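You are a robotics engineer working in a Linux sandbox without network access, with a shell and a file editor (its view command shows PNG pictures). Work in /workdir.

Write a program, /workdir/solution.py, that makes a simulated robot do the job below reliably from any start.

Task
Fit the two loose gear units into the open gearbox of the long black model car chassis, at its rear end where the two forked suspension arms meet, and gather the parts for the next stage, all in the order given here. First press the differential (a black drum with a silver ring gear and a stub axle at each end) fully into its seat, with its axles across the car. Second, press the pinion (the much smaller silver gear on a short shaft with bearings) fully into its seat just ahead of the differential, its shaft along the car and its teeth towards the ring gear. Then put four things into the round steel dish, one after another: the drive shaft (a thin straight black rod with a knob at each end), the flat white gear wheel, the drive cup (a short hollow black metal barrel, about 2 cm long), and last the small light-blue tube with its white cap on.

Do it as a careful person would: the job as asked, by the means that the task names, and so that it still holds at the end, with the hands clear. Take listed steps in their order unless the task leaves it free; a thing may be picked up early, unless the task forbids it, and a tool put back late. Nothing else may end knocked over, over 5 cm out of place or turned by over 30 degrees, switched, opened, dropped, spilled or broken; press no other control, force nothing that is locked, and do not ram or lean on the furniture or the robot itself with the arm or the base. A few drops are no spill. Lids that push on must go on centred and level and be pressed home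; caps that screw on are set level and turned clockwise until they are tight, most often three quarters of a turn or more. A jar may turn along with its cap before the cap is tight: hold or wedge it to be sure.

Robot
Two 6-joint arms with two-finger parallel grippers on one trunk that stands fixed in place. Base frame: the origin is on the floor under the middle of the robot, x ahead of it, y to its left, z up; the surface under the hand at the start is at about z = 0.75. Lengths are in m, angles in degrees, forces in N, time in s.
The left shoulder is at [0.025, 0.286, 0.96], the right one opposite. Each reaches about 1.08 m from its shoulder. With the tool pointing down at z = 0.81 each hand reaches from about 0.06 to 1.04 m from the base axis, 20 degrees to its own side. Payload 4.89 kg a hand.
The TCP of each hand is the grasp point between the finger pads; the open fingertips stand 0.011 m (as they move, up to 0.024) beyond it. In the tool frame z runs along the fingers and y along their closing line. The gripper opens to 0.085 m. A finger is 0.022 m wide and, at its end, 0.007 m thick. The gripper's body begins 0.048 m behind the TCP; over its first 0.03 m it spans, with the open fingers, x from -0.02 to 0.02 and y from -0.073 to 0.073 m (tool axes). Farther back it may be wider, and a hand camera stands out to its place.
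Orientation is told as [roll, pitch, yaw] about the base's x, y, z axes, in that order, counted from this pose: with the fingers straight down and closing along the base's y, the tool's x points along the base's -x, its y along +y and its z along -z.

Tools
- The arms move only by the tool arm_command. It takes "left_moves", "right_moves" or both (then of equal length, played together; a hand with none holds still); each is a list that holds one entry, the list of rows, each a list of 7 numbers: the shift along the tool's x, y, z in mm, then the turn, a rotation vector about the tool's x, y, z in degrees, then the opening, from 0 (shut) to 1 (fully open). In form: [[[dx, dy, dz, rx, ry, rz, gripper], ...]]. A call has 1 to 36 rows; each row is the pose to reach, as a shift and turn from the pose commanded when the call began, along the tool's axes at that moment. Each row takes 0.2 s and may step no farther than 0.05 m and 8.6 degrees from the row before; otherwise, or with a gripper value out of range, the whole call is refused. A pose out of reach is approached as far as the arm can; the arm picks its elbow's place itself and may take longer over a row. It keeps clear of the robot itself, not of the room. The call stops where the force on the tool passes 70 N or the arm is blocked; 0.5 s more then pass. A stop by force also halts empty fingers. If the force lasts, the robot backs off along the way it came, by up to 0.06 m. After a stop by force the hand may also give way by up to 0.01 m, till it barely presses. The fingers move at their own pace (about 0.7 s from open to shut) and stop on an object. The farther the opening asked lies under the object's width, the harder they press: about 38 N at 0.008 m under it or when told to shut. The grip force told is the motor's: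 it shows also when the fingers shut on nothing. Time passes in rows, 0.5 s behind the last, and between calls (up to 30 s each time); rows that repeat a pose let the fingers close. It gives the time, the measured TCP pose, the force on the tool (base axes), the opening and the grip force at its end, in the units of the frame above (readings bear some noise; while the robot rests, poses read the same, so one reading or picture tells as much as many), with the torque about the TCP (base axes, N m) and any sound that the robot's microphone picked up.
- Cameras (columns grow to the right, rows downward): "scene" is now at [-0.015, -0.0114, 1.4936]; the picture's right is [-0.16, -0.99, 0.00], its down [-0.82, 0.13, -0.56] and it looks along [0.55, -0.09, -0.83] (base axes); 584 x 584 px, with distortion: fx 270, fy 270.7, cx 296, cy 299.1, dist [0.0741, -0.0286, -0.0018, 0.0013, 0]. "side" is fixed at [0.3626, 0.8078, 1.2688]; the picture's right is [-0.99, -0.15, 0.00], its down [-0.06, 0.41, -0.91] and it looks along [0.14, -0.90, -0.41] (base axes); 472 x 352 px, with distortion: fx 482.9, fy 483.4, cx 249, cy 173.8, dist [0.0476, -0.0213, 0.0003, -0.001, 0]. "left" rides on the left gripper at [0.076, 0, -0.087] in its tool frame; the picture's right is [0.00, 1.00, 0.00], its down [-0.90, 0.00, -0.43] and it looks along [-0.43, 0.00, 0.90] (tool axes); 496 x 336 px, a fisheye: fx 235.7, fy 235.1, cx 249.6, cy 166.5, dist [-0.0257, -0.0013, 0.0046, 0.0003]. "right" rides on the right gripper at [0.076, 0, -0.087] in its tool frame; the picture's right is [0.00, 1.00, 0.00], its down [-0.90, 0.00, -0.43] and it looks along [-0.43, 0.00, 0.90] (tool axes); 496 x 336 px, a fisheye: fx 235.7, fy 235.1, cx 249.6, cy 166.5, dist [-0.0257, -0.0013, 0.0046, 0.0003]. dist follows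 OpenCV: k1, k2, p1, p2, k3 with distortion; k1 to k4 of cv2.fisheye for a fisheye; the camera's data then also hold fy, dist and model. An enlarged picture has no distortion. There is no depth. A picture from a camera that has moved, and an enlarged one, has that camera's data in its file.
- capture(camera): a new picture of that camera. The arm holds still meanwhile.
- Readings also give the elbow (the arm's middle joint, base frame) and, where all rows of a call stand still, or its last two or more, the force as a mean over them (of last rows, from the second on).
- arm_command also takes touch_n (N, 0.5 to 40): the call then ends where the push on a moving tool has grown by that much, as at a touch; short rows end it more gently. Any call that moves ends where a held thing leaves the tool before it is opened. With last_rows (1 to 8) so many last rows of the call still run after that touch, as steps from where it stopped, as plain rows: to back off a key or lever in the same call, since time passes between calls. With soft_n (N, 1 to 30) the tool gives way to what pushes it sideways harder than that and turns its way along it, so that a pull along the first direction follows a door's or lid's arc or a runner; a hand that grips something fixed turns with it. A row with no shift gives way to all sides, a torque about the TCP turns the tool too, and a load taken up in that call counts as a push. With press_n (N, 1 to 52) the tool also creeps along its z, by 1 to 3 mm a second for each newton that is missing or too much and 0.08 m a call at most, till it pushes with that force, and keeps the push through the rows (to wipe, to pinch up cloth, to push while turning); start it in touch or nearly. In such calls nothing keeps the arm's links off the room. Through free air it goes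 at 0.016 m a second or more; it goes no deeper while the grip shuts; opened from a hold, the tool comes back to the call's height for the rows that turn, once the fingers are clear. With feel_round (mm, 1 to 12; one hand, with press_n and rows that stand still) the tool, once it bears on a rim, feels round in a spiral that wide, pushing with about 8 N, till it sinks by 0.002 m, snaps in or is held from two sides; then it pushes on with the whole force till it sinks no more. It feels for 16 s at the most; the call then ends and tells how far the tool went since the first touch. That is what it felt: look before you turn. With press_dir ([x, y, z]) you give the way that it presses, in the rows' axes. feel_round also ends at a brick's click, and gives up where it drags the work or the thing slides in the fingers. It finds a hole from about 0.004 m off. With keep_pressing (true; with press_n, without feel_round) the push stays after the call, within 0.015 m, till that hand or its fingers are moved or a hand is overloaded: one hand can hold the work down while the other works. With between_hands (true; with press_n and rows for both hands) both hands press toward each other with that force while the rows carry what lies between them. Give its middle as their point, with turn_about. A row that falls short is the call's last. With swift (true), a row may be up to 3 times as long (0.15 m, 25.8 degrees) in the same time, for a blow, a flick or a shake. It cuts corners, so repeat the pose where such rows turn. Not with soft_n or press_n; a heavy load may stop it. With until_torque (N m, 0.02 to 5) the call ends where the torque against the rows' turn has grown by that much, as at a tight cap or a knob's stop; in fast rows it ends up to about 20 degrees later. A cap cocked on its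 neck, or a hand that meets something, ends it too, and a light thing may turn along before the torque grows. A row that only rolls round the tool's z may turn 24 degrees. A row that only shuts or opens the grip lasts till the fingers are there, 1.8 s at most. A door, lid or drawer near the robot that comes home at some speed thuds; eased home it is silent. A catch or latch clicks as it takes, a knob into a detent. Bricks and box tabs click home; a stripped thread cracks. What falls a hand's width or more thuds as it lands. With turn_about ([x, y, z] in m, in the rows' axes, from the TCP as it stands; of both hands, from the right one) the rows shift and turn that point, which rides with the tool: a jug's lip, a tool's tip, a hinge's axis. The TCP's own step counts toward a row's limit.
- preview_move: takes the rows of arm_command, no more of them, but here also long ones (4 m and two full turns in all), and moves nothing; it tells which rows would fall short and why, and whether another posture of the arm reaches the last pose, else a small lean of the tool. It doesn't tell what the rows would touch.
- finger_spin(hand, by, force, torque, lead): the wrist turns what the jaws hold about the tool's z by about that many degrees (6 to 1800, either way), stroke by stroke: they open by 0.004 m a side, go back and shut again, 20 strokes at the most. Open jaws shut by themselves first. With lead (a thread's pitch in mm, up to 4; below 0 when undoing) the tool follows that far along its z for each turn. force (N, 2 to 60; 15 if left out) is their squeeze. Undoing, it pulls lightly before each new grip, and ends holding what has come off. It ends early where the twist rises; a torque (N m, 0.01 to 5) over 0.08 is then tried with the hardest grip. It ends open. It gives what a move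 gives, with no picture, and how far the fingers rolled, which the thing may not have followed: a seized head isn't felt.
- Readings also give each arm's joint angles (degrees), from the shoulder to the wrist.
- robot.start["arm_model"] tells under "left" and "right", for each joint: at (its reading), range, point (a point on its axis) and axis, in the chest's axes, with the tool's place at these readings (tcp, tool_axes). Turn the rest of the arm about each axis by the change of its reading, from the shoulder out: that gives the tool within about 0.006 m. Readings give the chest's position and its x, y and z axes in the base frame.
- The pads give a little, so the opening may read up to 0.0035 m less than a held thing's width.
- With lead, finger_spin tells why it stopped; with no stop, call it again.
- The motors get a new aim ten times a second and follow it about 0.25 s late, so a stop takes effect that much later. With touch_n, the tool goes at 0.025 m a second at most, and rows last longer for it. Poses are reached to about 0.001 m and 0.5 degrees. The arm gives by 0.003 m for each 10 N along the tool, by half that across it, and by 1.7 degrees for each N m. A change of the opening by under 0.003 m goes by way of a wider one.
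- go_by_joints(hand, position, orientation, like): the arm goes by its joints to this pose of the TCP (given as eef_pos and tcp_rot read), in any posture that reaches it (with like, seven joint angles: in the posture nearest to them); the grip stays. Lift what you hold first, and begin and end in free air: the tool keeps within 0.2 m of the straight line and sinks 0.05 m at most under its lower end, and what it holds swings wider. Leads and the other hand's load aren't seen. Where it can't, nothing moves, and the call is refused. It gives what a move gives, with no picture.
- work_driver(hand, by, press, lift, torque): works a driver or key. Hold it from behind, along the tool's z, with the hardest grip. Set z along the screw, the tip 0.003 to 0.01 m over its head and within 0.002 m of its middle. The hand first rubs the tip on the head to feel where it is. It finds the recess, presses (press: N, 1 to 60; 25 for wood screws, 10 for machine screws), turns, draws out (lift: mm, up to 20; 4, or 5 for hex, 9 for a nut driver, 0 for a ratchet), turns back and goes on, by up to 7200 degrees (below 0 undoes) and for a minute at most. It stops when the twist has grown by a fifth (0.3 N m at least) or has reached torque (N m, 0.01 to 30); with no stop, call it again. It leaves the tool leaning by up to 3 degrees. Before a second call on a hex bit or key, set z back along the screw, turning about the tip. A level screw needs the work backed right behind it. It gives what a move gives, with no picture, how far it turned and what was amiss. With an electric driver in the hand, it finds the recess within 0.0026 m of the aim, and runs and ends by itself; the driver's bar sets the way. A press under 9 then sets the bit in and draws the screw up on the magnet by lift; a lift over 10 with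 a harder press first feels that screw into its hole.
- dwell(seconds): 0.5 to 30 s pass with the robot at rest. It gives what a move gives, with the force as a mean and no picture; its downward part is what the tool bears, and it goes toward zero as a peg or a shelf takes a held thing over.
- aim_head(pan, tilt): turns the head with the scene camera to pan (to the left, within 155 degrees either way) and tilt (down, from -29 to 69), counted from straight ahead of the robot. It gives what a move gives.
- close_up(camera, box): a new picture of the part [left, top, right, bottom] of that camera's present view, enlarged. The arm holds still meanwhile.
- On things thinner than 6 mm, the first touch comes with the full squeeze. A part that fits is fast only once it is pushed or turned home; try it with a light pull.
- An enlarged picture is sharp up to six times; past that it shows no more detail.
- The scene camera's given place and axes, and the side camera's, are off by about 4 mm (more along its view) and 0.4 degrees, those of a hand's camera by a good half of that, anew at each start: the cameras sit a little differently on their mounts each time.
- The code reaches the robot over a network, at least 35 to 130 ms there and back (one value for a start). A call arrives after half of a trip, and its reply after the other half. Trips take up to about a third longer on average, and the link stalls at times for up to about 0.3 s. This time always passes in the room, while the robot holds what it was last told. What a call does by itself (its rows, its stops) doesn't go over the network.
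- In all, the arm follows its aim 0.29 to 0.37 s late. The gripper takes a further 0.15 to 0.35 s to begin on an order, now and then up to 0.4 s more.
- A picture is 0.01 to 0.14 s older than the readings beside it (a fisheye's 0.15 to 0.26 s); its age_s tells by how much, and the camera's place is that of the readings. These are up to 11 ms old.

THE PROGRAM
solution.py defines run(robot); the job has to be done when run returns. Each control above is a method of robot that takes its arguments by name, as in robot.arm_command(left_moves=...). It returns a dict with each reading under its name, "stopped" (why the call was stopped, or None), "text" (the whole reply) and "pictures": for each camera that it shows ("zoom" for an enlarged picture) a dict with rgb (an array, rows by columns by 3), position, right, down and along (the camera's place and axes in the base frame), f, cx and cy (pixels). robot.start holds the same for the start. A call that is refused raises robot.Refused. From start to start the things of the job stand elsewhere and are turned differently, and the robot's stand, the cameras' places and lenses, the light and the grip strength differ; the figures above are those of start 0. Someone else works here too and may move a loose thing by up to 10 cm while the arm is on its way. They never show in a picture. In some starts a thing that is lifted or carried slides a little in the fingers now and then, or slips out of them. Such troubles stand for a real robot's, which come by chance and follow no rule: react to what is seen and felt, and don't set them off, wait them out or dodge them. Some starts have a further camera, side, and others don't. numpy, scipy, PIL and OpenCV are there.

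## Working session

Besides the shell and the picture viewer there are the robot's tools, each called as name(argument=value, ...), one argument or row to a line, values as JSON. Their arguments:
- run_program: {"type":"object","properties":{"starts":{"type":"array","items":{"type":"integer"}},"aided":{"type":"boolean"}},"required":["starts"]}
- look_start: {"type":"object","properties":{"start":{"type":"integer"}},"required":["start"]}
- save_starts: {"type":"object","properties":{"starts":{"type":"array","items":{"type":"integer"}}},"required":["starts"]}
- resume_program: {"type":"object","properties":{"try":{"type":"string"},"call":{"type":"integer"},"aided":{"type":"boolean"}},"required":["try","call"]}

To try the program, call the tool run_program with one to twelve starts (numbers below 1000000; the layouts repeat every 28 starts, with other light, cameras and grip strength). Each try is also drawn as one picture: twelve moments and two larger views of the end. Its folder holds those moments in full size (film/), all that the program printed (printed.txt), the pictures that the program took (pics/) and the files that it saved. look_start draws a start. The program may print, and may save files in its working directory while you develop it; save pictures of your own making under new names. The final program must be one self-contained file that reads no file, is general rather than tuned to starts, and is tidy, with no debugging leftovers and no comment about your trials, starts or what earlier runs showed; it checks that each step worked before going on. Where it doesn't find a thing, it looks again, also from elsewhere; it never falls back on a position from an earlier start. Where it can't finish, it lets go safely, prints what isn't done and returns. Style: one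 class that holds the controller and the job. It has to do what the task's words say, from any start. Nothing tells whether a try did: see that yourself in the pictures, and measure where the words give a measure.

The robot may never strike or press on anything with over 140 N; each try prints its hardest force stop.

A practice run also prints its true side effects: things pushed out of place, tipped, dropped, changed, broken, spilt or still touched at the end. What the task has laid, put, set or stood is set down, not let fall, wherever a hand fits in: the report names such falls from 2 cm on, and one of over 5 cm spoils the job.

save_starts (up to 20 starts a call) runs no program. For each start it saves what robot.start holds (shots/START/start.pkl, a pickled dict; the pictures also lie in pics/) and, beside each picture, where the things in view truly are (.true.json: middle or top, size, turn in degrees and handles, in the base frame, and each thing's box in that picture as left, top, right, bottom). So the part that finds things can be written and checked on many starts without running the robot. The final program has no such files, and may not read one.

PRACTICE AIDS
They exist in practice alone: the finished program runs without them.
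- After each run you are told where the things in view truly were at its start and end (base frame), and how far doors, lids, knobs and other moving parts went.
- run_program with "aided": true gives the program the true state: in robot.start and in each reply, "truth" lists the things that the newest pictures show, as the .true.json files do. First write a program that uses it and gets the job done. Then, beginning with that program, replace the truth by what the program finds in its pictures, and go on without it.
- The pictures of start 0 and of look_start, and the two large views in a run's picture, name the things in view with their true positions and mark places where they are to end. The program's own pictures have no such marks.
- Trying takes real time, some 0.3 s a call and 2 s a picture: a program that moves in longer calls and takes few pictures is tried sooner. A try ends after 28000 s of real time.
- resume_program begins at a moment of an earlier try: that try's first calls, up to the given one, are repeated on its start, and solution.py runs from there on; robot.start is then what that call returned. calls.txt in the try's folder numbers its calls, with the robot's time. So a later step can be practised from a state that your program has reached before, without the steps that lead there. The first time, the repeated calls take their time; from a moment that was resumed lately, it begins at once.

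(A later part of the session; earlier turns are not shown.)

```bash
cd /workdir; wc -l dev/p?.py dev/dbg.py; cat dev/p1.py dev/p2.py
```

```text
   52 dev/p1.py
   84 dev/p2.py
  194 dev/p3.py
  155 dev/p4.py
  298 dev/p5.py
   56 dev/dbg.py
  839 total
"""Seat the differential and the pinion in the gearbox, then gather four parts in the dish."""
from collections import namedtuple

import cv2
import numpy as np
from scipy import ndimage
from scipy.spatial.transform import Rotation

MM = 0.001
UP = np.array([0.0, 0.0, 1.0])


# ---------------------------------------------------------------- poses (4 x 4 matrices)

def shift(x=0.0, y=0.0, z=0.0):
    pose = np.eye(4)
    pose[:3, 3] = x, y, z
    return pose


def turn(x=0.0, y=0.0, z=0.0):
    """The turn by a rotation vector in degrees."""
    pose = np.eye(4)
    pose[:3, :3] = Rotation.from_rotvec([x, y, z], degrees=True).as_matrix()
    return pose


def rotation_vector(pose):
    return Rotation.from_matrix(pose[:3, :3]).as_rotvec(degrees=True)


def place(pose):
    return pose[:3, 3].copy()


def heading(pose):
    return np.degrees(np.arctan2(pose[1, 0], pose[0, 0]))


def carried(pose, points):
    return np.asarray(points) @ pose[:3, :3].T + pose[:3, 3]


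def wrap(angle):
    return (angle + 180.0) % 360.0 - 180.0


def length(vector):
    return np.linalg.norm(vector, axis=-1)


inverse = np.linalg.inv


# ---------------------------------------------------------------- the things, as convex pieces (mm)

BACKDROP, DARK, LIGHT, HIDDEN = range(4)

# pieces: (corners, tone); rest: the origin's height as the thing lies; slope: the rise of its x axis;
# period: the turn after which it looks the same; grain: the finest detail that counts; contrast: the
# relative step of a clear edge; backdrop: the tone around it; flat: the pieces are drawn in their order.
Shape = namedtuple("Shape", "pieces rest slope period grain contrast backdrop flat blue spacing face proof",
                   defaults=(0.0, 0.0, 360, 0.1 * MM, 0.5, LIGHT, False, False, 4.0, None, 0.65))
CIRCLE = np.exp(2j * np.pi * np.arange(40) / 40)


def ring(x, radius, height=None):
    return np.stack([np.full(40, x), radius * CIRCLE.real, (height or radius) * CIRCLE.imag], axis=1) * MM


def cone(x0, radius0, x1, radius1, tone):
    return np.vstack([ring(x0, radius0), ring(x1, radius1)]), tone


def ball(x, radius):
    return np.vstack([ring(x + radius * c.real, radius * c.imag) for c in CIRCLE[2:20:2]]), DARK


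def disc(x, y, z, radius, tone):
    return np.stack([x + radius * CIRCLE.real, y + radius * CIRCLE.imag, np.full(40, z)], axis=1) * MM, tone


def block(xs, ys, zs):
    return np.array([[x, y, z] for x in xs for y in ys for z in zs]) * MM


def mirrored(tone, *corners):
    return np.array([[side * x, y, z] for x, y, z in corners for side in (-1, 1)]) * MM, tone


# Long things have their axis along x: towards the ring gear, the teeth, the cap. The chassis has its
# origin in the middle of the differential's seat, x towards the ring gear's side and y to the rear.
SHAPES = {
    "differential": Shape([cone(-30.9, 4.8, -17.9, 4.8, DARK), cone(-17.9, 6, -14.1, 6, LIGHT),
                           cone(-14.1, 4.1, -10.7, 5, DARK), cone(-10.7, 5, -8.3, 10.9, DARK),
                           cone(-8.3, 10.9, -6.6, 11.9, DARK), cone(-6.6, 11.9, 7, 11.9, DARK),
                           cone(7, 16.8, 11.2, 16.8, LIGHT), cone(11.2, 6, 17.9, 6, LIGHT),
                           cone(17.9, 4.8, 30.9, 4.8, DARK)], rest=13.9 * MM, slope=17.3),
    "pinion": Shape([cone(-15.1, 2.85, -4.3, 2.85, DARK), cone(-4.3, 5.75, -0.35, 5.75, LIGHT),
                     cone(-0.35, 5.7, 0.35, 5.7, DARK), cone(0.35, 5.75, 4.3, 5.75, LIGHT),
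                     cone(6.9, 5.8, 11.6, 3.3, LIGHT)], rest=5.5 * MM),
    "drive shaft": Shape([cone(-27, 1.65, 27, 1.65, DARK), ball(-29, 2.9), ball(29, 2.9)],
                         rest=2.9 * MM, period=180, grain=0.3 * MM),
    "white gear": Shape([disc(0, 0, 0, 11.8, LIGHT), disc(0, 0, 0, 2.7, DARK)], rest=5 * MM, period=1,
                        grain=MM, contrast=0.08, backdrop=DARK, flat=True, face=disc(0, 0, 0, 7, LIGHT)[0]),
    "drive cup": Shape([cone(-9, 6.1, 9, 6.1, DARK)], rest=6 * MM, period=180, grain=0.4 * MM),
    "tube": Shape([(np.vstack([ring(-35, 11.5, 3), ring(16.5, 7)]), DARK), cone(16.5, 7, 19.5, 4, DARK)],
                  rest=6 * MM, slope=4.0, grain=1.4 * MM, contrast=0.25, blue=True),
    "dish": Shape([disc(0, 0, 0, 51.3, LIGHT)], rest=21 * MM, period=1, grain=0.6 * MM, contrast=0.3),
    "chassis": Shape([mirrored(DARK, (92, -36, 2), (92, -265, 2), (70, -294, 2), (33, -305, 2), (82, -240, 25),
                               (82, -150, 25)),
                      mirrored(DARK, (33, -305, 2), (23, -431, 2), (15, -431, 30), (28, -295, 25)),
                      mirrored(DARK, (60, -36, 2), (60, 58, 12)),
                      (block((-24, 13), (-210, -151), (2,)), LIGHT)], grain=2 * MM, flat=True),
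}
GEARBOX = Shape([disc(x, y, 0, 1.5, DARK) for x, y in ((-21.5, -23), (21.5, -23), (-25.5, 21), (25.5, 21))],
                rest=31.7 * MM, spacing=2.0)      # known by the screw holes in its four posts


def fingertip(width):
    """How far the fingertips stand beyond the TCP at an opening."""
    return np.sqrt(0.057 ** 2 - (width / 2 - 0.0055) ** 2) - 0.0329


def pads(width):
    """The fingers' two rubber pads, in the tool frame."""
    face = [(11 * x, 1.2 - 3 * x * x) for x in np.linspace(-1, 1, 11)] + [(11, -36.5), (-11, -36.5)]
    corners = np.array([[x, y, z] for x, z in face for y in (0.15, 1.7)]) * MM + [0, width / 2, fingertip(width)]
    return Shape([(corners * [1, side, 1], DARK) for side in (-1, 1)], contrast=0.2, spacing=2.0)


def fingers(width):
    """Boxes round the fingers and their links, in the tool frame."""
    boxes = (block((-11, 11), (0, 7), (-38, -1)), block((-8, 8), (0, 15), (-38, -7)),
             block((-15, 15), (2, 45), (-70, -35)))
    return [(box + [0, width / 2, fingertip(width)]) * [1, side, 1] for box in boxes for side in (-1, 1)]
```

```bash
cd /workdir; cat dev/p3.py
```

```text
# ---------------------------------------------------------------- finding shapes in pictures

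View = namedtuple("View", "rgb pose lens")      # an undistorted picture, its camera's pose and matrix


def project(view, points):
    rays = carried(inverse(view.pose), points) @ view.lens.T
    return rays[..., :2] / np.maximum(rays[..., 2:], 10 * MM)


def pixels_per_metre(view, point):
    return view.lens[0, 0] / carried(inverse(view.pose), point)[2]


def extent(shape):
    return max(length(corners).max() for corners, _ in shape.pieces)


def lying(shape, x, y, floor, yaw):
    return shift(x, y, floor + shape.rest) @ turn(z=yaw) @ turn(y=-shape.slope)


def shade(shape, view, blur):
    """The smoothed picture in the measure in which the shape's dark parts stand out."""
    rgb = view.rgb.astype(np.float32) + 8.0
    image = rgb.mean(axis=2)
    if shape.blue:
        tint = np.log(rgb[..., 2] / rgb[..., 0])
        image = np.interp(tint - np.median(tint), [0.1, 0.4, 0.9, 1.2], [2, 1, 1, 2]).astype(np.float32)
    return cv2.GaussianBlur(image, (0, 0), max(blur, 0.6))


def outline(shape, pose, view, screens=()):
    """Points on the shape's visible edges, their normals in the picture, and the sign of the
    step in brightness along these (0 where it may go either way)."""
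    pieces = [(carried(pose, corners), tone) for corners, tone in shape.pieces]
    if not shape.flat:
        pieces.sort(key=lambda piece: -length(piece[0].mean(axis=0) - place(view.pose)))
    spread = project(view, np.vstack([corners for corners, _ in pieces]))
    scale = 300.0 / np.ptp(spread, axis=0).max()
    origin = spread.min(axis=0) - 10.0 / scale
    canvas = np.full((320, 320), BACKDROP, np.uint8)
    samples = []
    for corners, tone in pieces + [(corners, HIDDEN) for corners in screens]:
        flat = (project(view, corners) - origin) * scale
        hull = cv2.convexHull(flat.astype(np.float32), returnPoints=False).ravel()
        cv2.fillConvexPoly(canvas, np.rint(flat[hull] * 16).astype(np.int32), tone, shift=4)
        if tone == HIDDEN:
            continue
        following = np.roll(hull, -1)
        sides = flat[following] - flat[hull]
        ends = np.cumsum(length(sides))
        along = np.arange(1.5, ends[-1], shape.spacing)
        side = np.searchsorted(ends, along)
        back = ((ends[side] - along) / length(sides)[side])[:, None]
        points = corners[following][side] * (1 - back) + corners[hull][side] * back
        normals = sides[side][:, ::-1] * [1, -1] / length(sides)[side][:, None]
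        samples.append((points, normals, np.full(len(side), tone)))
    points, normals, tones = (np.concatenate(column) for column in zip(*samples))
    flat = (project(view, points) - origin) * scale
    inside, outside, beyond = (canvas[tuple(np.rint(flat + step * normals).astype(int).T[::-1])]
                               for step in (-1.5, 2.0, 6.0))
    keep = (inside == tones) & (outside != tones) & (outside != HIDDEN) & (beyond != HIDDEN)
    outside = np.where(outside == BACKDROP, shape.backdrop, outside).astype(int)
    signs = np.sign(outside - tones) * (outside != BACKDROP)
    return points[keep], normals[keep], signs[keep]


def seek_edges(image, pixels, normals, signs, reach):
    """Offset (pixels) and relative steepness of the best edge on each normal."""
    offsets = np.arange(-np.ceil(reach) - 1, np.ceil(reach) + 1.1, 0.5)
    path = pixels[:, None] + offsets[None, :, None] * normals[:, None]
    profile = ndimage.map_coordinates(image, [path[..., 1], path[..., 0]], order=1, mode="nearest")
    slope = np.zeros_like(profile)
    slope[:, 1:-1] = profile[:, 2:] - profile[:, :-2]
    slope = np.where(signs[:, None] == 0, np.abs(slope), slope * signs[:, None])
    peaks = (slope >= np.roll(slope, 1, axis=1)) & (slope >= np.roll(slope, -1, axis=1))
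    merit = peaks * slope / profile * np.exp(-0.7 * (offsets / reach) ** 2)
    rows, best = np.arange(len(pixels)), np.argmax(merit[:, 2:-2], axis=1) + 2
    before, top, after = (slope[rows, best + step] for step in (-1, 0, 1))
    between = np.clip((after - before) / np.maximum(4 * top - 2 * before - 2 * after, 1e-9), -0.5, 0.5)
    return offsets[best] + 0.5 * between, np.maximum(top, 0) * peaks[rows, best] / profile[rows, best]


def fit(shape, guess, views, slack, screens=(), reach=2.5 * MM):
    """Moves the shape onto the edges in the views. slack tells how far it may shift (mm) and turn
    (degrees) along the guess's level axes. Gives the pose and the share of its edges that are seen."""
    axes = turn(z=heading(guess))
    slack = np.array(slack, float) * [MM, MM, MM, 1, 1, 1]

    def moved(change):
        step = change * slack
        return (shift(*place(guess)) @ axes @ shift(*step[:3]) @ turn(*step[3:])
                @ axes.T @ shift(*-place(guess)) @ guess)

    scales = [pixels_per_metre(view, place(guess)) for view in views]
    blurs = [max(shape.grain * scale, 0.7) for scale in scales]
    images = [shade(shape, view, blur) for view, blur in zip(views, blurs)]
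    change, seen = np.zeros(6), []
    for narrowing in (1, 1, 0.7, 0.5, 0.35, 0.25, 0.2, 0.2):
        pose = moved(change)
        nudges = [moved(change + 1e-3 * unit) @ inverse(pose) for unit in np.eye(6)]
        terms, seen = [], []
        for view, image, scale, blur in zip(views, images, scales, blurs):
            points, normals, signs = outline(shape, pose, view, screens)
            if len(points) < 10:
                return guess, 0.0
            pixels = project(view, points)
            tolerance = max(1.3 * blur, 0.4 * MM * scale)
            window = max(reach * narrowing * scale, 2 * tolerance)
            offsets, steepness = seek_edges(image, pixels, normals, signs, window)
            worth = np.where(signs == 0, 0.3, 1.0)
            sure = np.minimum(steepness * 2.5 * np.hypot(blur, 1.0) / (worth * shape.contrast), 1.0)
            slopes = np.stack([((project(view, carried(nudge, points)) - pixels) * normals).sum(axis=1)
                               for nudge in nudges], axis=1) / 1e-3
            unit = window / 6
            terms.append((slopes / unit, offsets / unit, 30 * sure ** 2 * worth / worth.sum()))
            seen.append(np.average(sure * (np.abs(offsets) < tolerance), weights=worth))
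        slopes, offsets, weights = (np.concatenate(column) for column in zip(*terms))
        step = np.zeros(6)
        for leniency in (6, 4, 3, 2, 2):
            trust = weights / (1 + ((offsets - slopes @ step) / leniency) ** 2) ** 2
            step = np.linalg.solve((slopes.T * trust) @ slopes + np.eye(6), (slopes.T * trust) @ offsets - change)
        change += step
    return moved(change), float(np.mean(seen))


def candidates(shape, view, poses, radius, screens=(), count=4):
    """Slides each of the poses, which share one place, up to radius over the level plane; gives
    the best few matches of the shape's edge directions with the picture's."""
    centre, eye = place(poses[0]), place(view.pose)
    step = max(extent(shape) * shape.spacing / 160, 1.0 / pixels_per_metre(view, centre))
    margin = int(1.5 * extent(shape) / step) + 2
    half = int(radius / step) + margin
    focal = (eye[2] - centre[2]) / step
    lens = np.array([[focal, 0, half - (centre[0] - eye[0]) / step],
                     [0, focal, half + (centre[1] - eye[1]) / step], [0, 0, 1]])
    above = View(None, shift(*eye) @ turn(x=180), lens)
    warp = lens @ above.pose[:3, :3].T @ view.pose[:3, :3] @ inverse(view.lens)
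    image = np.log(shade(shape, view, 0.5 * step * pixels_per_metre(view, centre)))
    image = cv2.warpPerspective(image, warp, (2 * half + 1, 2 * half + 1), borderValue=np.nan)
    down, right = np.nan_to_num(np.gradient(cv2.GaussianBlur(image, (0, 0), 1.1)))
    angle, size = np.arctan2(down, right), np.hypot(down, right)
    weight = size / (size + shape.contrast / 5)
    askew = angle - np.linspace(0, 2 * np.pi, 16, endpoint=False, dtype=np.float32)[:, None, None]
    agreement = weight * np.cos(askew), 0.5 * weight * np.cos(2 * askew)
    span = 2 * (half - margin) + 1
    scores = np.zeros((len(poses), span, span), np.float32)
    for score, pose in zip(scores, poses):
        edges = outline(shape, pose, above, screens)
        points, normals, signs = (column[::len(column) // 100 + 1] for column in edges)
        cells = np.clip(np.rint(project(above, points)).astype(int) - half + margin, 0, 2 * margin)
        ways = np.rint(np.arctan2(normals[:, 1], normals[:, 0]) * 8 / np.pi + 8 * (signs < 0)).astype(int) % 16
        for (column, row), way, sign in zip(cells, ways, signs):
            score += agreement[int(sign == 0)][way, row:row + span, column:column + span]
        score /= max(np.where(signs == 0, 0.5, 1.0).sum(), 1)
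    best, which = np.max(scores, axis=0), np.argmax(scores, axis=0)
    rows, columns = np.nonzero((best == ndimage.maximum_filter(best, 7)) & (best > 0.15))
    peaks = sorted(zip(best[rows, columns], rows, columns), reverse=True)[:count]
    return [shift((column + margin - half) * step, (half - margin - row) * step) @ poses[which[row, column]]
            for _, row, column in peaks]


def plainness(shape, pose, view):
    """From 0 to 1: how far the shape stands free on a light ground, and its face, if any, is even."""
    scale = pixels_per_metre(view, place(pose))
    image = cv2.GaussianBlur(view.rgb[..., 0].astype(np.float32), (0, 0), 0.7 * MM * scale) + 8.0

    def brightness(pixels):
        return ndimage.map_coordinates(image, pixels.T[::-1], order=1, mode="nearest")

    whole = shape._replace(pieces=[(np.vstack([corners for corners, _ in shape.pieces]), DARK)])
    points, normals, _ = outline(whole, pose, view)
    share = np.mean(brightness(project(view, points) + 5 * MM * scale * normals) > 0.35 * np.percentile(image, 75))
    if shape.face is not None:
        face = np.log(brightness(project(view, carried(pose, shape.face))))
        share *= np.exp(-(np.std(face - np.roll(face, 3)) / 0.12) ** 2)
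    return share


def search(shape, view, centre, floor, radius, yaws=None, screens=(), free=True):
    """Poses of the shape lying on a floor near centre, each with a score, the best first.
    A thing that should lie free scores less amid dark clutter."""
    if yaws is None:
        yaws = np.arange(0, shape.period, 6 if extent(shape) > 0.02 else 12)
    poses = [lying(shape, centre[0], centre[1], floor, yaw) for yaw in yaws]
    slack = (20, 20, 0.3, 0, 0, 10 * (shape.period > 1))
    found = [(poses[0], 0.0)]
    for guess in candidates(shape, view, poses, radius, screens):
        pose, seen = fit(shape, guess, [view], slack, screens, max(2 * MM, extent(shape) / 15))
        found.append((pose, seen * (0.5 + 0.5 * plainness(shape, pose, view) if free else 1.0)))
    return sorted(found, key=lambda entry: -entry[1])
```

```bash
cd /workdir; cat dev/p4.py dev/p5.py; cat dev/dbg.py; cat dev/mk.sh
```

```text
# ---------------------------------------------------------------- the robot

DOWN = turn(y=180)                                          # the tool with its fingers straight down
MOUNT = shift(0.0757, 0, -0.087) @ turn(y=-25.5) @ turn(z=90)   # a hand's camera in the tool frame
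SIDE = {"left": 1, "right": -1}
OPEN = 0.085

# Where the fingertips take a thing (along its axis, below its origin), how wide it is there, and the
# openings before and during the hold.
Hold = namedtuple("Hold", "along below width before during")
HOLDS = {name: Hold(*np.multiply(sizes, MM)) for name, sizes in {
    "differential": (-7, 3, 24, 44, 0), "pinion": (-6, 3, 11.5, 28, 0), "drive shaft": (0, 2.2, 3.3, 20, 0),
    "white gear": (0, 4.2, 24, 42, 0), "drive cup": (0, 4.5, 12, 28, 0), "tube": (7, 2.8, 17, 30, 10)}.items()}
SEATS = {"differential": shift(-0.6 * MM), "pinion": shift(-0.8 * MM, -26 * MM) @ turn(z=90)}
DISH_SPOTS = {"drive shaft": shift(y=-9 * MM), "white gear": shift(y=22 * MM) @ turn(z=90),
              "drive cup": shift(y=-23 * MM) @ turn(z=90), "tube": shift(y=3.5 * MM)}
DISH_FLOOR = 4 * MM


def posture(hand, tool):
    """The bearing of the arm's plane and the bend of its elbow (degrees) at a pose of the tool."""
    wrist = place(tool) - 0.242 * tool[:3, 2] - [0.06, 0.42 * SIDE[hand], 0.96]
    bearing = np.arctan2(wrist[1], wrist[0]) + SIDE[hand] * np.arcsin(min(0.134 / length(wrist[:2]), 1.0))
    plane = np.array([[np.cos(bearing), np.sin(bearing), 0.0], UP])
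    ahead, up = plane @ tool[:3, 2]
    span = length(plane @ wrist - 0.1 * np.array([-up, ahead]) / np.hypot(ahead, up))
    bend = np.arccos(np.clip((span ** 2 - 0.425 ** 2 - 0.392 ** 2) / (2 * 0.425 * 0.392), -1, 1))
    return np.degrees(bearing), np.degrees(bend)


def attitude(hand, tool):
    """The tool's place, lean and yaw, the yaw counted so that the wrist stays short of its stops."""
    axis = np.cross(-UP, tool[:3, 2])
    lean = axis / max(length(axis), 1e-9) * np.degrees(np.arctan2(length(axis), -tool[2, 2]))
    bearing = posture(hand, tool)[0]
    yaw = bearing + np.clip(wrap(heading(turn(*-lean) @ tool @ DOWN) - bearing), -173, 173)
    return np.array([*place(tool), *lean, yaw])


class GearboxJob:
    """The controller and the job. A step that goes wrong raises RuntimeError and is tried anew."""

    def __init__(self, robot):
        self.robot = robot
        self.readings = robot.start
        self.hand = "right"
        self.opening = {hand: OPEN for hand in SIDE}
        self.mount = {}
        self.table = 0.75
        self.snapped = False
        self.tiles = {}             # the head camera's enlarged views of the table
        self.where = {}             # the pose in which each thing was last seen
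        self.ruled_out = []         # (name, place) where a hand looked in vain
        self.held = None            # the name of the thing in the hand
        self.grip = None            # its pose in the tool frame
        self.taken_from = None      # the tool's pose as it took it

    # ------------------------------------------------------------ moving

    def tool(self):
        pose = shift(*self.readings[self.hand + "_eef_pos"])
        pose[:3, :3] = Rotation.from_euler("xyz", self.readings[self.hand + "_tcp_rot"], degrees=True).as_matrix()
        return pose @ DOWN

    def width(self):
        return self.readings[self.hand + "_width"]

    def take_readings(self, reply):
        self.readings = reply
        self.snapped |= any(line.startswith("heard") and "snap" in line for line in reply["text"].splitlines())

    def send(self, steps, **options):
        rows = [[*map(float, step), self.opening[self.hand] / OPEN] for step in steps]
        self.take_readings(self.robot.arm_command(**{self.hand + "_moves": [rows]}, **options))

    def move(self, goal, stride=0.03, touch=None):
        """Goes straight to the goal, by stride a row. Tells whether a touch of that force ended it."""
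        while True:
            here = self.tool()
            start, end = attitude(self.hand, here), attitude(self.hand, goal)
            swing = length(end[3:6] - start[3:6]) + abs(end[6] - start[6])
            count = int(max(length(end[:3] - start[:3]) / stride, swing / 6)) + 1
            steps = []
            for row in range(1, min(count + 2, 36) + 1):
                on = start + (end - start) * min(row / count, 1.0)
                step = inverse(here) @ shift(*on[:3]) @ turn(*on[3:6]) @ turn(z=on[6]) @ DOWN
                steps.append([*place(step) / MM, *rotation_vector(step)])
            self.send(steps, **({"touch_n": touch} if touch else {}))
            stopped = self.readings["stopped"]
            if stopped and touch and "as much as was asked" in stopped:
                return True
            if stopped:
                raise RuntimeError(stopped)
            if "out of reach" in self.readings["text"] and length(place(self.tool()) - place(goal)) > 3 * MM:
                raise RuntimeError("a pose is out of the %s hand's reach" % self.hand)
            if count <= 36:
                return False

    def settle(self, goal, stride=0.03, within=(0.6, 0.6, 0.8)):
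        """Goes to the goal and corrects till the tool is that near (mm, along its own axes)."""
        for _ in range(8):
            self.move(goal, stride)
            miss = inverse(goal) @ self.tool()
            if np.all(np.abs(carried(miss, 0.02 * UP) - 0.02 * UP) < np.multiply(within, MM)) and length(rotation_vector(miss)) < 0.6:
                return

    def set_jaws(self, width):
        self.opening[self.hand] = width
        self.send(np.zeros((3, 6)))

    def park(self):
        self.move(shift(0.42, 0.56 * SIDE[self.hand], self.table + 0.25) @ DOWN, 0.045)

    # ------------------------------------------------------------ looking

    def close_up(self, camera, point, radius):
        """An enlarged picture of a ball round a point that is given in the camera's axes."""
        whole = self.robot.start["pictures"][camera]
        across = np.cross(point, [0, 1, 0])
        upright = np.cross(point, across)
        rim = point + radius * (np.outer(CIRCLE.real, across / length(across))
                                + np.outer(CIRCLE.imag, upright / length(upright)))
        angles = np.arctan2(length(rim[:, :2]), rim[:, 2])
        spread = angles if whole.get("model") == "fisheye" else np.tan(angles)
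        pixels = whole["f"] * rim[:, :2] * (spread / length(rim[:, :2]))[:, None] + [whole["cx"], whole["cy"]]
        size = np.array(whole["rgb"].shape[1::-1])
        half = np.clip(np.ptp(pixels, axis=0).max(), size[0] / 6, size[1]) / 2
        middle = np.clip((pixels.min(axis=0) + pixels.max(axis=0)) / 2, half, size - half)
        box = [float(value) for value in (*(middle - half), *(middle + half))]
        picture = self.robot.close_up(camera=camera, box=box)["pictures"]["zoom"]
        pose = shift(*picture["position"])
        pose[:3, :3] = np.transpose([picture["right"], picture["down"], picture["along"]])
        lens = [[picture["f"], 0, picture["cx"] - 0.5], [0, picture["f"], picture["cy"] - 0.5], [0, 0, 1]]
        return View(picture["rgb"], pose, np.array(lens))

    def look(self, point, radius):
        """The hand camera's view of a ball round a point, once the arm is at rest."""
        self.take_readings(self.robot.dwell(seconds=0.5))
        camera = self.tool() @ self.mount.get(self.hand, MOUNT)
        return self.close_up(self.hand, carried(inverse(camera), point), radius)._replace(pose=camera)

    def calibrate(self):
        """Finds how the camera sits on this hand from where it sees the open fingers' pads."""
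        for x, y in ((0.36, 0.42), (0.38, 0.30), (0.45, 0.20), (0.34, 0.52)):
            self.move(shift(x, y * SIDE[self.hand], self.table + 0.1) @ DOWN, 0.045)
            view = self.look(place(self.tool()), 0.06)._replace(pose=MOUNT)
            fits = [fit(pads(OPEN), shift(z=z), [view], (5, 5, 5, 0, 0, 0), reach=8 * MM) for z in (-0.005, 0, 0.005)]
            rough = max(fits, key=lambda found: found[1])[0]
            pose, seen = fit(pads(OPEN), rough, [view], (2, 2, 2, 0.3, 0.3, 0.3), reach=MM)
            if seen > 0.85:
                self.mount[self.hand] = inverse(pose) @ MOUNT
                return
        raise RuntimeError("the %s camera doesn't see its fingers" % self.hand)

    def screens(self):
        """What the fingers and the thing between them hide from the hand's camera."""
        boxes = fingers(self.width())
        if self.held:
            boxes += [carried(self.grip, corners) for corners, _ in SHAPES[self.held].pieces]
        return [carried(self.tool(), box) for box in boxes]

    def spot(self, name):
        """Where the head camera sees the thing, roughly."""
        if not self.tiles:
            self.rise()
            self.park()
            self.robot.aim_head(pan=-5, tilt=50)
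            self.take_readings(self.robot.dwell(seconds=0.5))
            head = inverse(self.close_up("scene", UP, 0.5).pose)
            for centre in [(x, y) for y in (-0.07, -0.4, 0.26) for x in (0.38, 0.8)]:
                self.tiles[centre] = self.close_up("scene", carried(head, [*centre, self.table]), 0.23)
        best, most = None, 0.3
        for centre, view in self.tiles.items():
            for pose, score in search(SHAPES[name], view, centre, self.table, 0.26):
                score -= sum(0.2 for other, at in self.ruled_out if other == name and length(at - place(pose)) < 0.03)
                if score > most:
                    best, most = pose, score
            if most > 0.92:
                break
        if best is None:
            raise RuntimeError("the %s is not in sight" % name)
        return best

    def find(self, name):
        """Brings the open hand over a loose thing and gives its pose."""
        shape, guess = SHAPES[name], self.where.pop(name)
        self.hover(place(guess))
        view = self.look(place(guess), 0.13)
        pose, score = search(shape, view, place(guess), self.floor(guess), 0.11, screens=self.screens())[0]
        if score < shape.proof:
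            self.ruled_out.append((name, place(guess)))
            raise RuntimeError("the %s is not where it was expected" % name)
        self.where[name] = pose
        return pose

    def recall(self, name):
        if name not in self.where:
            self.where[name] = self.spot(name)
        return self.where[name]

    def in_dish(self, pose):
        return "dish" in self.where and length((place(pose) - place(self.where["dish"]))[:2]) < 0.04

    def floor(self, pose):
        return self.table + DISH_FLOOR * self.in_dish(pose)

    def find_gearbox(self):
        """Measures the gearbox's pose, and with it the table's height, with the open hand over it."""
        guess = self.recall("chassis") @ shift(z=GEARBOX.rest)
        del self.where["chassis"]
        self.choose_hand(guess)
        self.hover(place(guess), heading(guess))
        view, screens = self.look(place(guess), 0.06), self.screens()
        yaws = heading(guess) + np.arange(-6, 7, 2)
        pose = search(GEARBOX, view, place(guess), self.table, 0.035, yaws, screens, free=False)[0][0]
        self.move(self.within_reach(pose @ shift(z=0.05) @ DOWN))
        pose, seen = fit(GEARBOX, pose, [self.look(place(pose), 0.038)], (3, 3, 3, 0, 0, 3), self.screens())
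        if seen < 0.8:
            raise RuntimeError("the gearbox is not where it was expected")
        self.where["chassis"] = pose @ shift(z=-GEARBOX.rest)
        self.table = self.where["chassis"][2, 3]

    def gearbox(self):
        return self.where["chassis"] @ shift(z=GEARBOX.rest)

    # ------------------------------------------------------------ handling

    def choose_hand(self, *poses):
        """Changes to the hand that reaches all these places with more ease; the other one parks."""
        def strain(hand):
            return max(abs(length(place(pose)[:2] - [0.06, 0.42 * SIDE[hand]]) - 0.52) for pose in poses)

        hand = min(SIDE, key=strain)
        if hand != self.hand:
            self.rise()
            self.park()
            self.hand = hand

    def within_reach(self, tool):
        """The pose, leaned outward about the fingertips as far as the arm's length demands."""
        tips = carried(tool, 0.024 * UP)
        bearing = np.radians(posture(self.hand, tool)[0])
        for lean in range(0, 46):
            leaned = shift(*tips) @ turn(lean * np.sin(bearing), -lean * np.cos(bearing)) @ shift(*-tips) @ tool
            if posture(self.hand, leaned)[1] > 20:
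                break
        return leaned

    def rise(self):
        """Draws the empty hand back along its fingers, above the things on the table, and opens it."""
        lack = self.table + 0.09 - self.tool()[2, 3]
        if lack > 0.005:
            self.move(self.within_reach(self.tool() @ shift(z=lack / self.tool()[2, 2])), 0.015)
        self.opening[self.hand] = OPEN

    def hover(self, point, yaw=0.0):
        self.rise()
        self.move(self.within_reach(shift(point[0], point[1], self.table + 0.11) @ turn(z=yaw) @ DOWN))

    def handy(self, shape, pose):
        """Of the poses in which the thing looks the same, the one that turns the wrist least."""
        off = wrap(posture(self.hand, pose @ DOWN)[0] - heading(pose))
        return pose @ turn(z=shape.period * np.round(off / shape.period))

    def pick(self, name, lean=0.0):
        """Takes a thing from where it lies, with the tool leaning by so much along its axis."""
        shape, hold, pose = SHAPES[name], HOLDS[name], self.handy(SHAPES[name], self.where[name])
        grasp = shift(hold.along, 0, -hold.below) @ turn(y=-lean) @ DOWN @ shift(z=-fingertip(hold.width))
        self.opening[self.hand] = hold.before
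        self.move(self.within_reach(pose @ grasp) @ shift(z=-0.04))
        view = self.look(place(pose), extent(shape) + 0.012)
        pose, seen = fit(shape, pose, [view], (5, 5, 0.3, 0, 0, 5 * (shape.period > 1)), self.screens())
        if seen < shape.proof:
            raise RuntimeError("the %s has moved" % name)
        goal = self.within_reach(pose @ grasp)
        self.settle(goal @ shift(z=-0.014), 0.01, (1, 1, 2))
        if self.move(goal, 0.002, touch=3):
            if self.tool()[2, 3] - goal[2, 3] > 3 * MM:
                raise RuntimeError("something is in the way of the fingers at the %s" % name)
            goal[2, 3] = self.tool()[2, 3] + 0.7 * MM
        self.settle(goal, within=(0.7, 0.7, 0.5))
        self.set_jaws(hold.during)
        if not hold.width - 3.5 * MM < self.width() < hold.width + 4 * MM:
            self.set_jaws(hold.before)
            raise RuntimeError("the fingers missed the %s" % name)
        grip = inverse(self.tool()) @ pose
        self.grip = shift(grip[0, 3], 0, grip[2, 3]) @ turn(y=np.degrees(np.arctan2(-grip[2, 0], grip[0, 0])))
        self.held, self.taken_from = name, self.tool()
        self.move(self.within_reach(shift(z=0.033) @ goal), 0.008)

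    def let_go(self, margin=4 * MM):
        """Opens the fingers a little and draws them back along themselves."""
        self.where[self.held] = self.tool() @ self.grip
        self.set_jaws(max(self.width(), HOLDS[self.held].width) + margin)
        self.held = None
        self.move(self.within_reach(self.tool() @ shift(z=-0.03)), 0.006)

    def set_down(self, goal):
        """Lowers the held thing from above the tool's goal till it touches, and lets it go."""
        self.move(shift(z=-4 * MM) @ goal, 0.0015, touch=2)
        if self.tool()[2, 3] - goal[2, 3] > 0.015:
            raise RuntimeError("something is in the way of the %s" % self.held)
        self.let_go()

    def recover(self):
        """Ends with the hand empty and clear; a thing that it still holds goes back where it lay."""
        self.tiles = {}
        if self.held:
            self.take_readings(self.robot.dwell(seconds=1.5))
            if self.width() < HOLDS[self.held].during + 0.8 * MM:
                self.where[self.held] = self.tool() @ self.grip
                self.held = None
            else:
                height = max(self.tool()[2, 3], self.table + 0.075)
                for pose in (self.tool(), self.taken_from):
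                    self.move(self.within_reach(shift(z=height - pose[2, 3]) @ pose), 0.015)
                self.move(shift(z=0.012) @ self.taken_from, 0.01)
                self.set_down(self.taken_from)
        self.rise()

    # ------------------------------------------------------------ the gear units

    def seat(self, name):
        self.recall(name)
        self.find_gearbox()
        lean = self.lean_at(self.gearbox() @ SEATS[name] @ shift(HOLDS[name].along, 0, 0.022))
        self.find(name)
        self.pick(name, lean if name == "differential" else 0.0)
        self.insert(name, SEATS[name] @ turn(x=0.0 if name == "differential" else -lean))
        self.press(name)
        if not self.snapped:
            raise RuntimeError("the %s didn't snap in" % name)

    def lean_at(self, tips):
        """The least lean across the car with which the fingertips reach this place."""
        for lean in sorted(range(-30, 31), key=abs):
            tool = shift(*place(tips)) @ turn(z=heading(self.gearbox())) @ turn(y=-lean) @ DOWN @ shift(z=-0.024)
            if posture(self.hand, tool)[1] > 16:
                return lean
        raise RuntimeError("the gearbox is out of reach")

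    def insert(self, name, seat):
        """Carries the held unit over its seat, checks both, lowers it in and lets it go."""
        def tool_at(height):
            return shift(z=height) @ self.gearbox() @ seat @ inverse(self.grip)

        clear = 0.025 if name == "differential" else 0.02
        over = tool_at(clear)
        self.move(shift(*(place(self.tool()) - place(over))[:2]) @ over, 0.01)
        self.move(over, 0.02)
        view = self.look(place(self.gearbox() @ seat) + 0.01 * UP, 0.042)
        pose, seen = fit(GEARBOX, self.gearbox(), [view], (3, 3, 0.1, 0, 0, 0.5), self.screens())
        if seen < 0.7:
            del self.where["chassis"]
            raise RuntimeError("the chassis has moved")
        self.where["chassis"] = pose @ shift(z=-GEARBOX.rest)
        self.check_grip(view)
        self.snapped = False
        self.settle(tool_at(clear - 0.007), 0.004, (0.4, 0.5, 1))
        if not self.move(tool_at(0.009), 0.001, touch=2):
            self.settle(tool_at(0.009), within=(0.5, 0.6, 1))
            self.move(tool_at(0), 0.0005, touch=2)
        if self.tool()[2, 3] > tool_at(0.01)[2, 3]:
            raise RuntimeError("the %s doesn't enter the gearbox" % name)
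        self.let_go(7 * MM)

    def check_grip(self, view):
        """Measures how the held unit has slid or tipped between the pads."""
        shape = SHAPES[self.held]._replace(backdrop=BACKDROP)
        view = view._replace(pose=self.mount[self.hand])
        slack = (2, 0.3, 2, 0, 8 if self.held == "differential" else 0, 0.5)
        pose, seen = max((fit(shape, self.grip @ turn(y=tip), [view], slack, fingers(self.width()))
                          for tip in (0, slack[4], -slack[4])), key=lambda found: found[1])
        sight = place(pose) - place(view.pose)
        slide = place(pose) - place(self.grip)
        slide -= sight * (slide @ sight) / (sight @ sight)      # one picture tells little about depth
        tip = rotation_vector(inverse(self.grip) @ pose)[1]
        if seen < 0.5 or length(slide) > 2 * MM or abs(tip) > 10:
            raise RuntimeError("the %s has slid in the fingers" % self.held)
        self.grip = shift(*slide) @ self.grip @ turn(y=tip)

    def press(self, name):
        """Presses on the unit's top with the shut fingers."""
        along, top = (-9 * MM, 12 * MM) if name == "differential" else (-6 * MM, 5.8 * MM)
        tips = self.gearbox() @ SEATS[name] @ shift(along, 0, top)
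        goal = (shift(*place(tips)) @ turn(z=heading(self.gearbox())) @ turn(y=-self.lean_at(tips @ shift(z=0.015)))
                @ turn(z=heading(SEATS[name])) @ DOWN @ shift(z=-fingertip(0)))
        self.set_jaws(0)
        self.settle(shift(z=0.009) @ goal, 0.005, (1, 1, 2))
        self.move(shift(z=-0.006) @ goal, 0.0005, touch=9)
        self.move(self.within_reach(self.tool() @ shift(z=-0.02)), 0.005)

    # ------------------------------------------------------------ the dish

    def gather(self, name):
        self.choose_hand(self.recall(name), self.recall("dish"))
        self.find("dish")
        if self.in_dish(self.find(name)):
            return
        self.pick(name)
        shape = SHAPES[name]

        def tool_at(height):
            spot = shift(*place(self.where["dish"])[:2]) @ DISH_SPOTS[name]
            spot = spot @ turn(z=180 * (abs(wrap(heading(spot) - posture(self.hand, spot @ DOWN)[0])) > 90))
            return lying(shape, *place(spot)[:2], self.table + height, heading(spot)) @ inverse(self.grip)

        self.move(tool_at(0.033), 0.02)
        centre = place(self.where["dish"])
        pose, score = search(SHAPES["dish"], self.look(centre, 0.12), centre, self.table, 0.03,
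                             screens=self.screens(), free=False)[0]
        if score < SHAPES["dish"].proof:
            raise RuntimeError("the dish has moved")
        self.where["dish"] = pose
        self.settle(tool_at(0.028), 0.01, (1, 1, 2))
        self.set_down(tool_at(DISH_FLOOR))
        if not self.in_dish(self.find(name)):
            raise RuntimeError("the %s is not in the dish" % name)

    # ------------------------------------------------------------ the job

    def prepare(self):
        for self.hand in SIDE:
            self.calibrate()
            self.park()

    def attempt(self, step, *arguments):
        for _ in range(6):
            try:
                step(*arguments)
                return
            except (RuntimeError, self.robot.Refused) as trouble:
                print("Trying again:", trouble)
                self.recover()
        raise RuntimeError("too many tries")

    def run(self):
        steps = [(self.seat, name) for name in SEATS] + [(self.gather, name) for name in DISH_SPOTS]
        try:
            self.prepare()
            while steps:
                self.attempt(*steps[0])
                steps.pop(0)
        except (RuntimeError, self.robot.Refused) as trouble:
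            print("Not done: %s (%s)" % (", ".join(name for _, name in steps), trouble))
        self.rise()
        self.park()


def run(robot):
    GearboxJob(robot).run()


# ---- debug layer
import pickle, sys, io, traceback
np.set_printoptions(precision=1,suppress=True,linewidth=200)
def run(robot):
    J=GearboxJob(robot); log=open('log.txt','w'); G=globals(); S={'n':0,'truth':{},'depth':0}; short=[]
    def L(*a): print(f"{J.readings['time']:6.1f}",*a,file=log,flush=True)
    def ps(T): return f"{place(T)*1000} h{heading(T):.1f} p{np.degrees(np.arcsin(T[2,0])):.1f}"
    TN={'differential':'differential','pinion':'pinion in its bearings','drive shaft':'drive shaft','white gear':'spur gear','drive cup':'drive cup','tube':'thread lock tube'}
    cu=robot.close_up
    class Proxy:
        def __getattr__(s,k): return getattr(robot,k)
        def close_up(s,**k):
            o=cu(**k); S['truth']={t['name']:t for t in o.get('truth') or []}; return o
    J.robot=Proxy()
    lk=J.look
    def look(p,r):
        v=lk(p,r); S['n']+=1; t=S['truth'].get(TN.get(S.get('name')))
        pickle.dump({'view':tuple(v),'tool':J.tool(),'w':J.width(),'hand':J.hand,'mount':J.mount.get(J.hand),'where':dict(J.where),'held':J.held,'grip':J.grip,'truth':S['truth'],'table':J.table},open(f"v{S['n']:02d}.pkl",'wb'))
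        L(f"  look v{S['n']:02d}",sys._getframe(1).f_code.co_name,*(['truth',t['centre'],t['yaw'],t['tilt']] if t else []),*(['believed',ps(J.tool()@J.grip)] if J.held else [])); return v
    J.look=look
    f0,s0=G['fit'],G['search']
    def fit(shape,guess,*a,**k):
        o=f0(shape,guess,*a,**k)
        if not S['depth']: L('    fit',ps(o[0]),'d',(place(o[0])-place(guess))*1000,f'{o[1]:.2f}')
        return o
    def search(*a,**k):
        S['depth']+=1; o=s0(*a,**k); S['depth']-=1
        if o[0][1]>.45 or sys._getframe(1).f_code.co_name!='spot': L('    search',ps(o[0][0]),[round(float(x[1]),2) for x in o[:2]])
        return o
    G['fit'],G['search']=fit,search
    tr=J.take_readings
    def take(o):
        tr(o); h=J.hand
        ex=[l[:130] for l in o['text'].split('\n') if not l.startswith(('left_','right_','chest','head ','time')) and 'joints allow' not in l]
        if ex: L('    !',place(J.tool())*1000,'F',o[h+'_wrist_force'],'w',J.width(),[('touch' if 'as much as' in e else e) for e in ex])
    J.take_readings=take
    def wrapm(k,after=False):
        f=getattr(J,k)
        def g(*a,**kw):
            if k in('seat','gather'): S['name']=a[0]
            if not after: L(k,*[x for x in a if isinstance(x,(str,int,float))],J.hand)
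            try: o=f(*a,**kw)
            except Exception as e:
                if k in('seat','gather','recover'): L('EXC',e); short.append(f"{J.readings['time']:.0f}s {S.get('name')}: {str(e)[:70]}")
                raise
            if after: L('    '+k,ps(J.tool()),'w',J.width(),*(['miss',place(inverse(a[0])@J.tool())*1000] if k=='settle' else []))
            return o
        setattr(J,k,g)
    for k in('seat','gather','spot','find','pick','insert','press','recover','set_down','let_go','find_gearbox'):
        if hasattr(J,k): wrapm(k)
    for k in('settle','set_jaws'): wrapm(k,True)
    if 'hook' in G: G['hook'](J,L)
    J.run()
    open('short.txt','w').write('; '.join(short))
cd /workdir; cat dev/p[1-5].py "$@" > solution.py; python3 -c "import solution"
```

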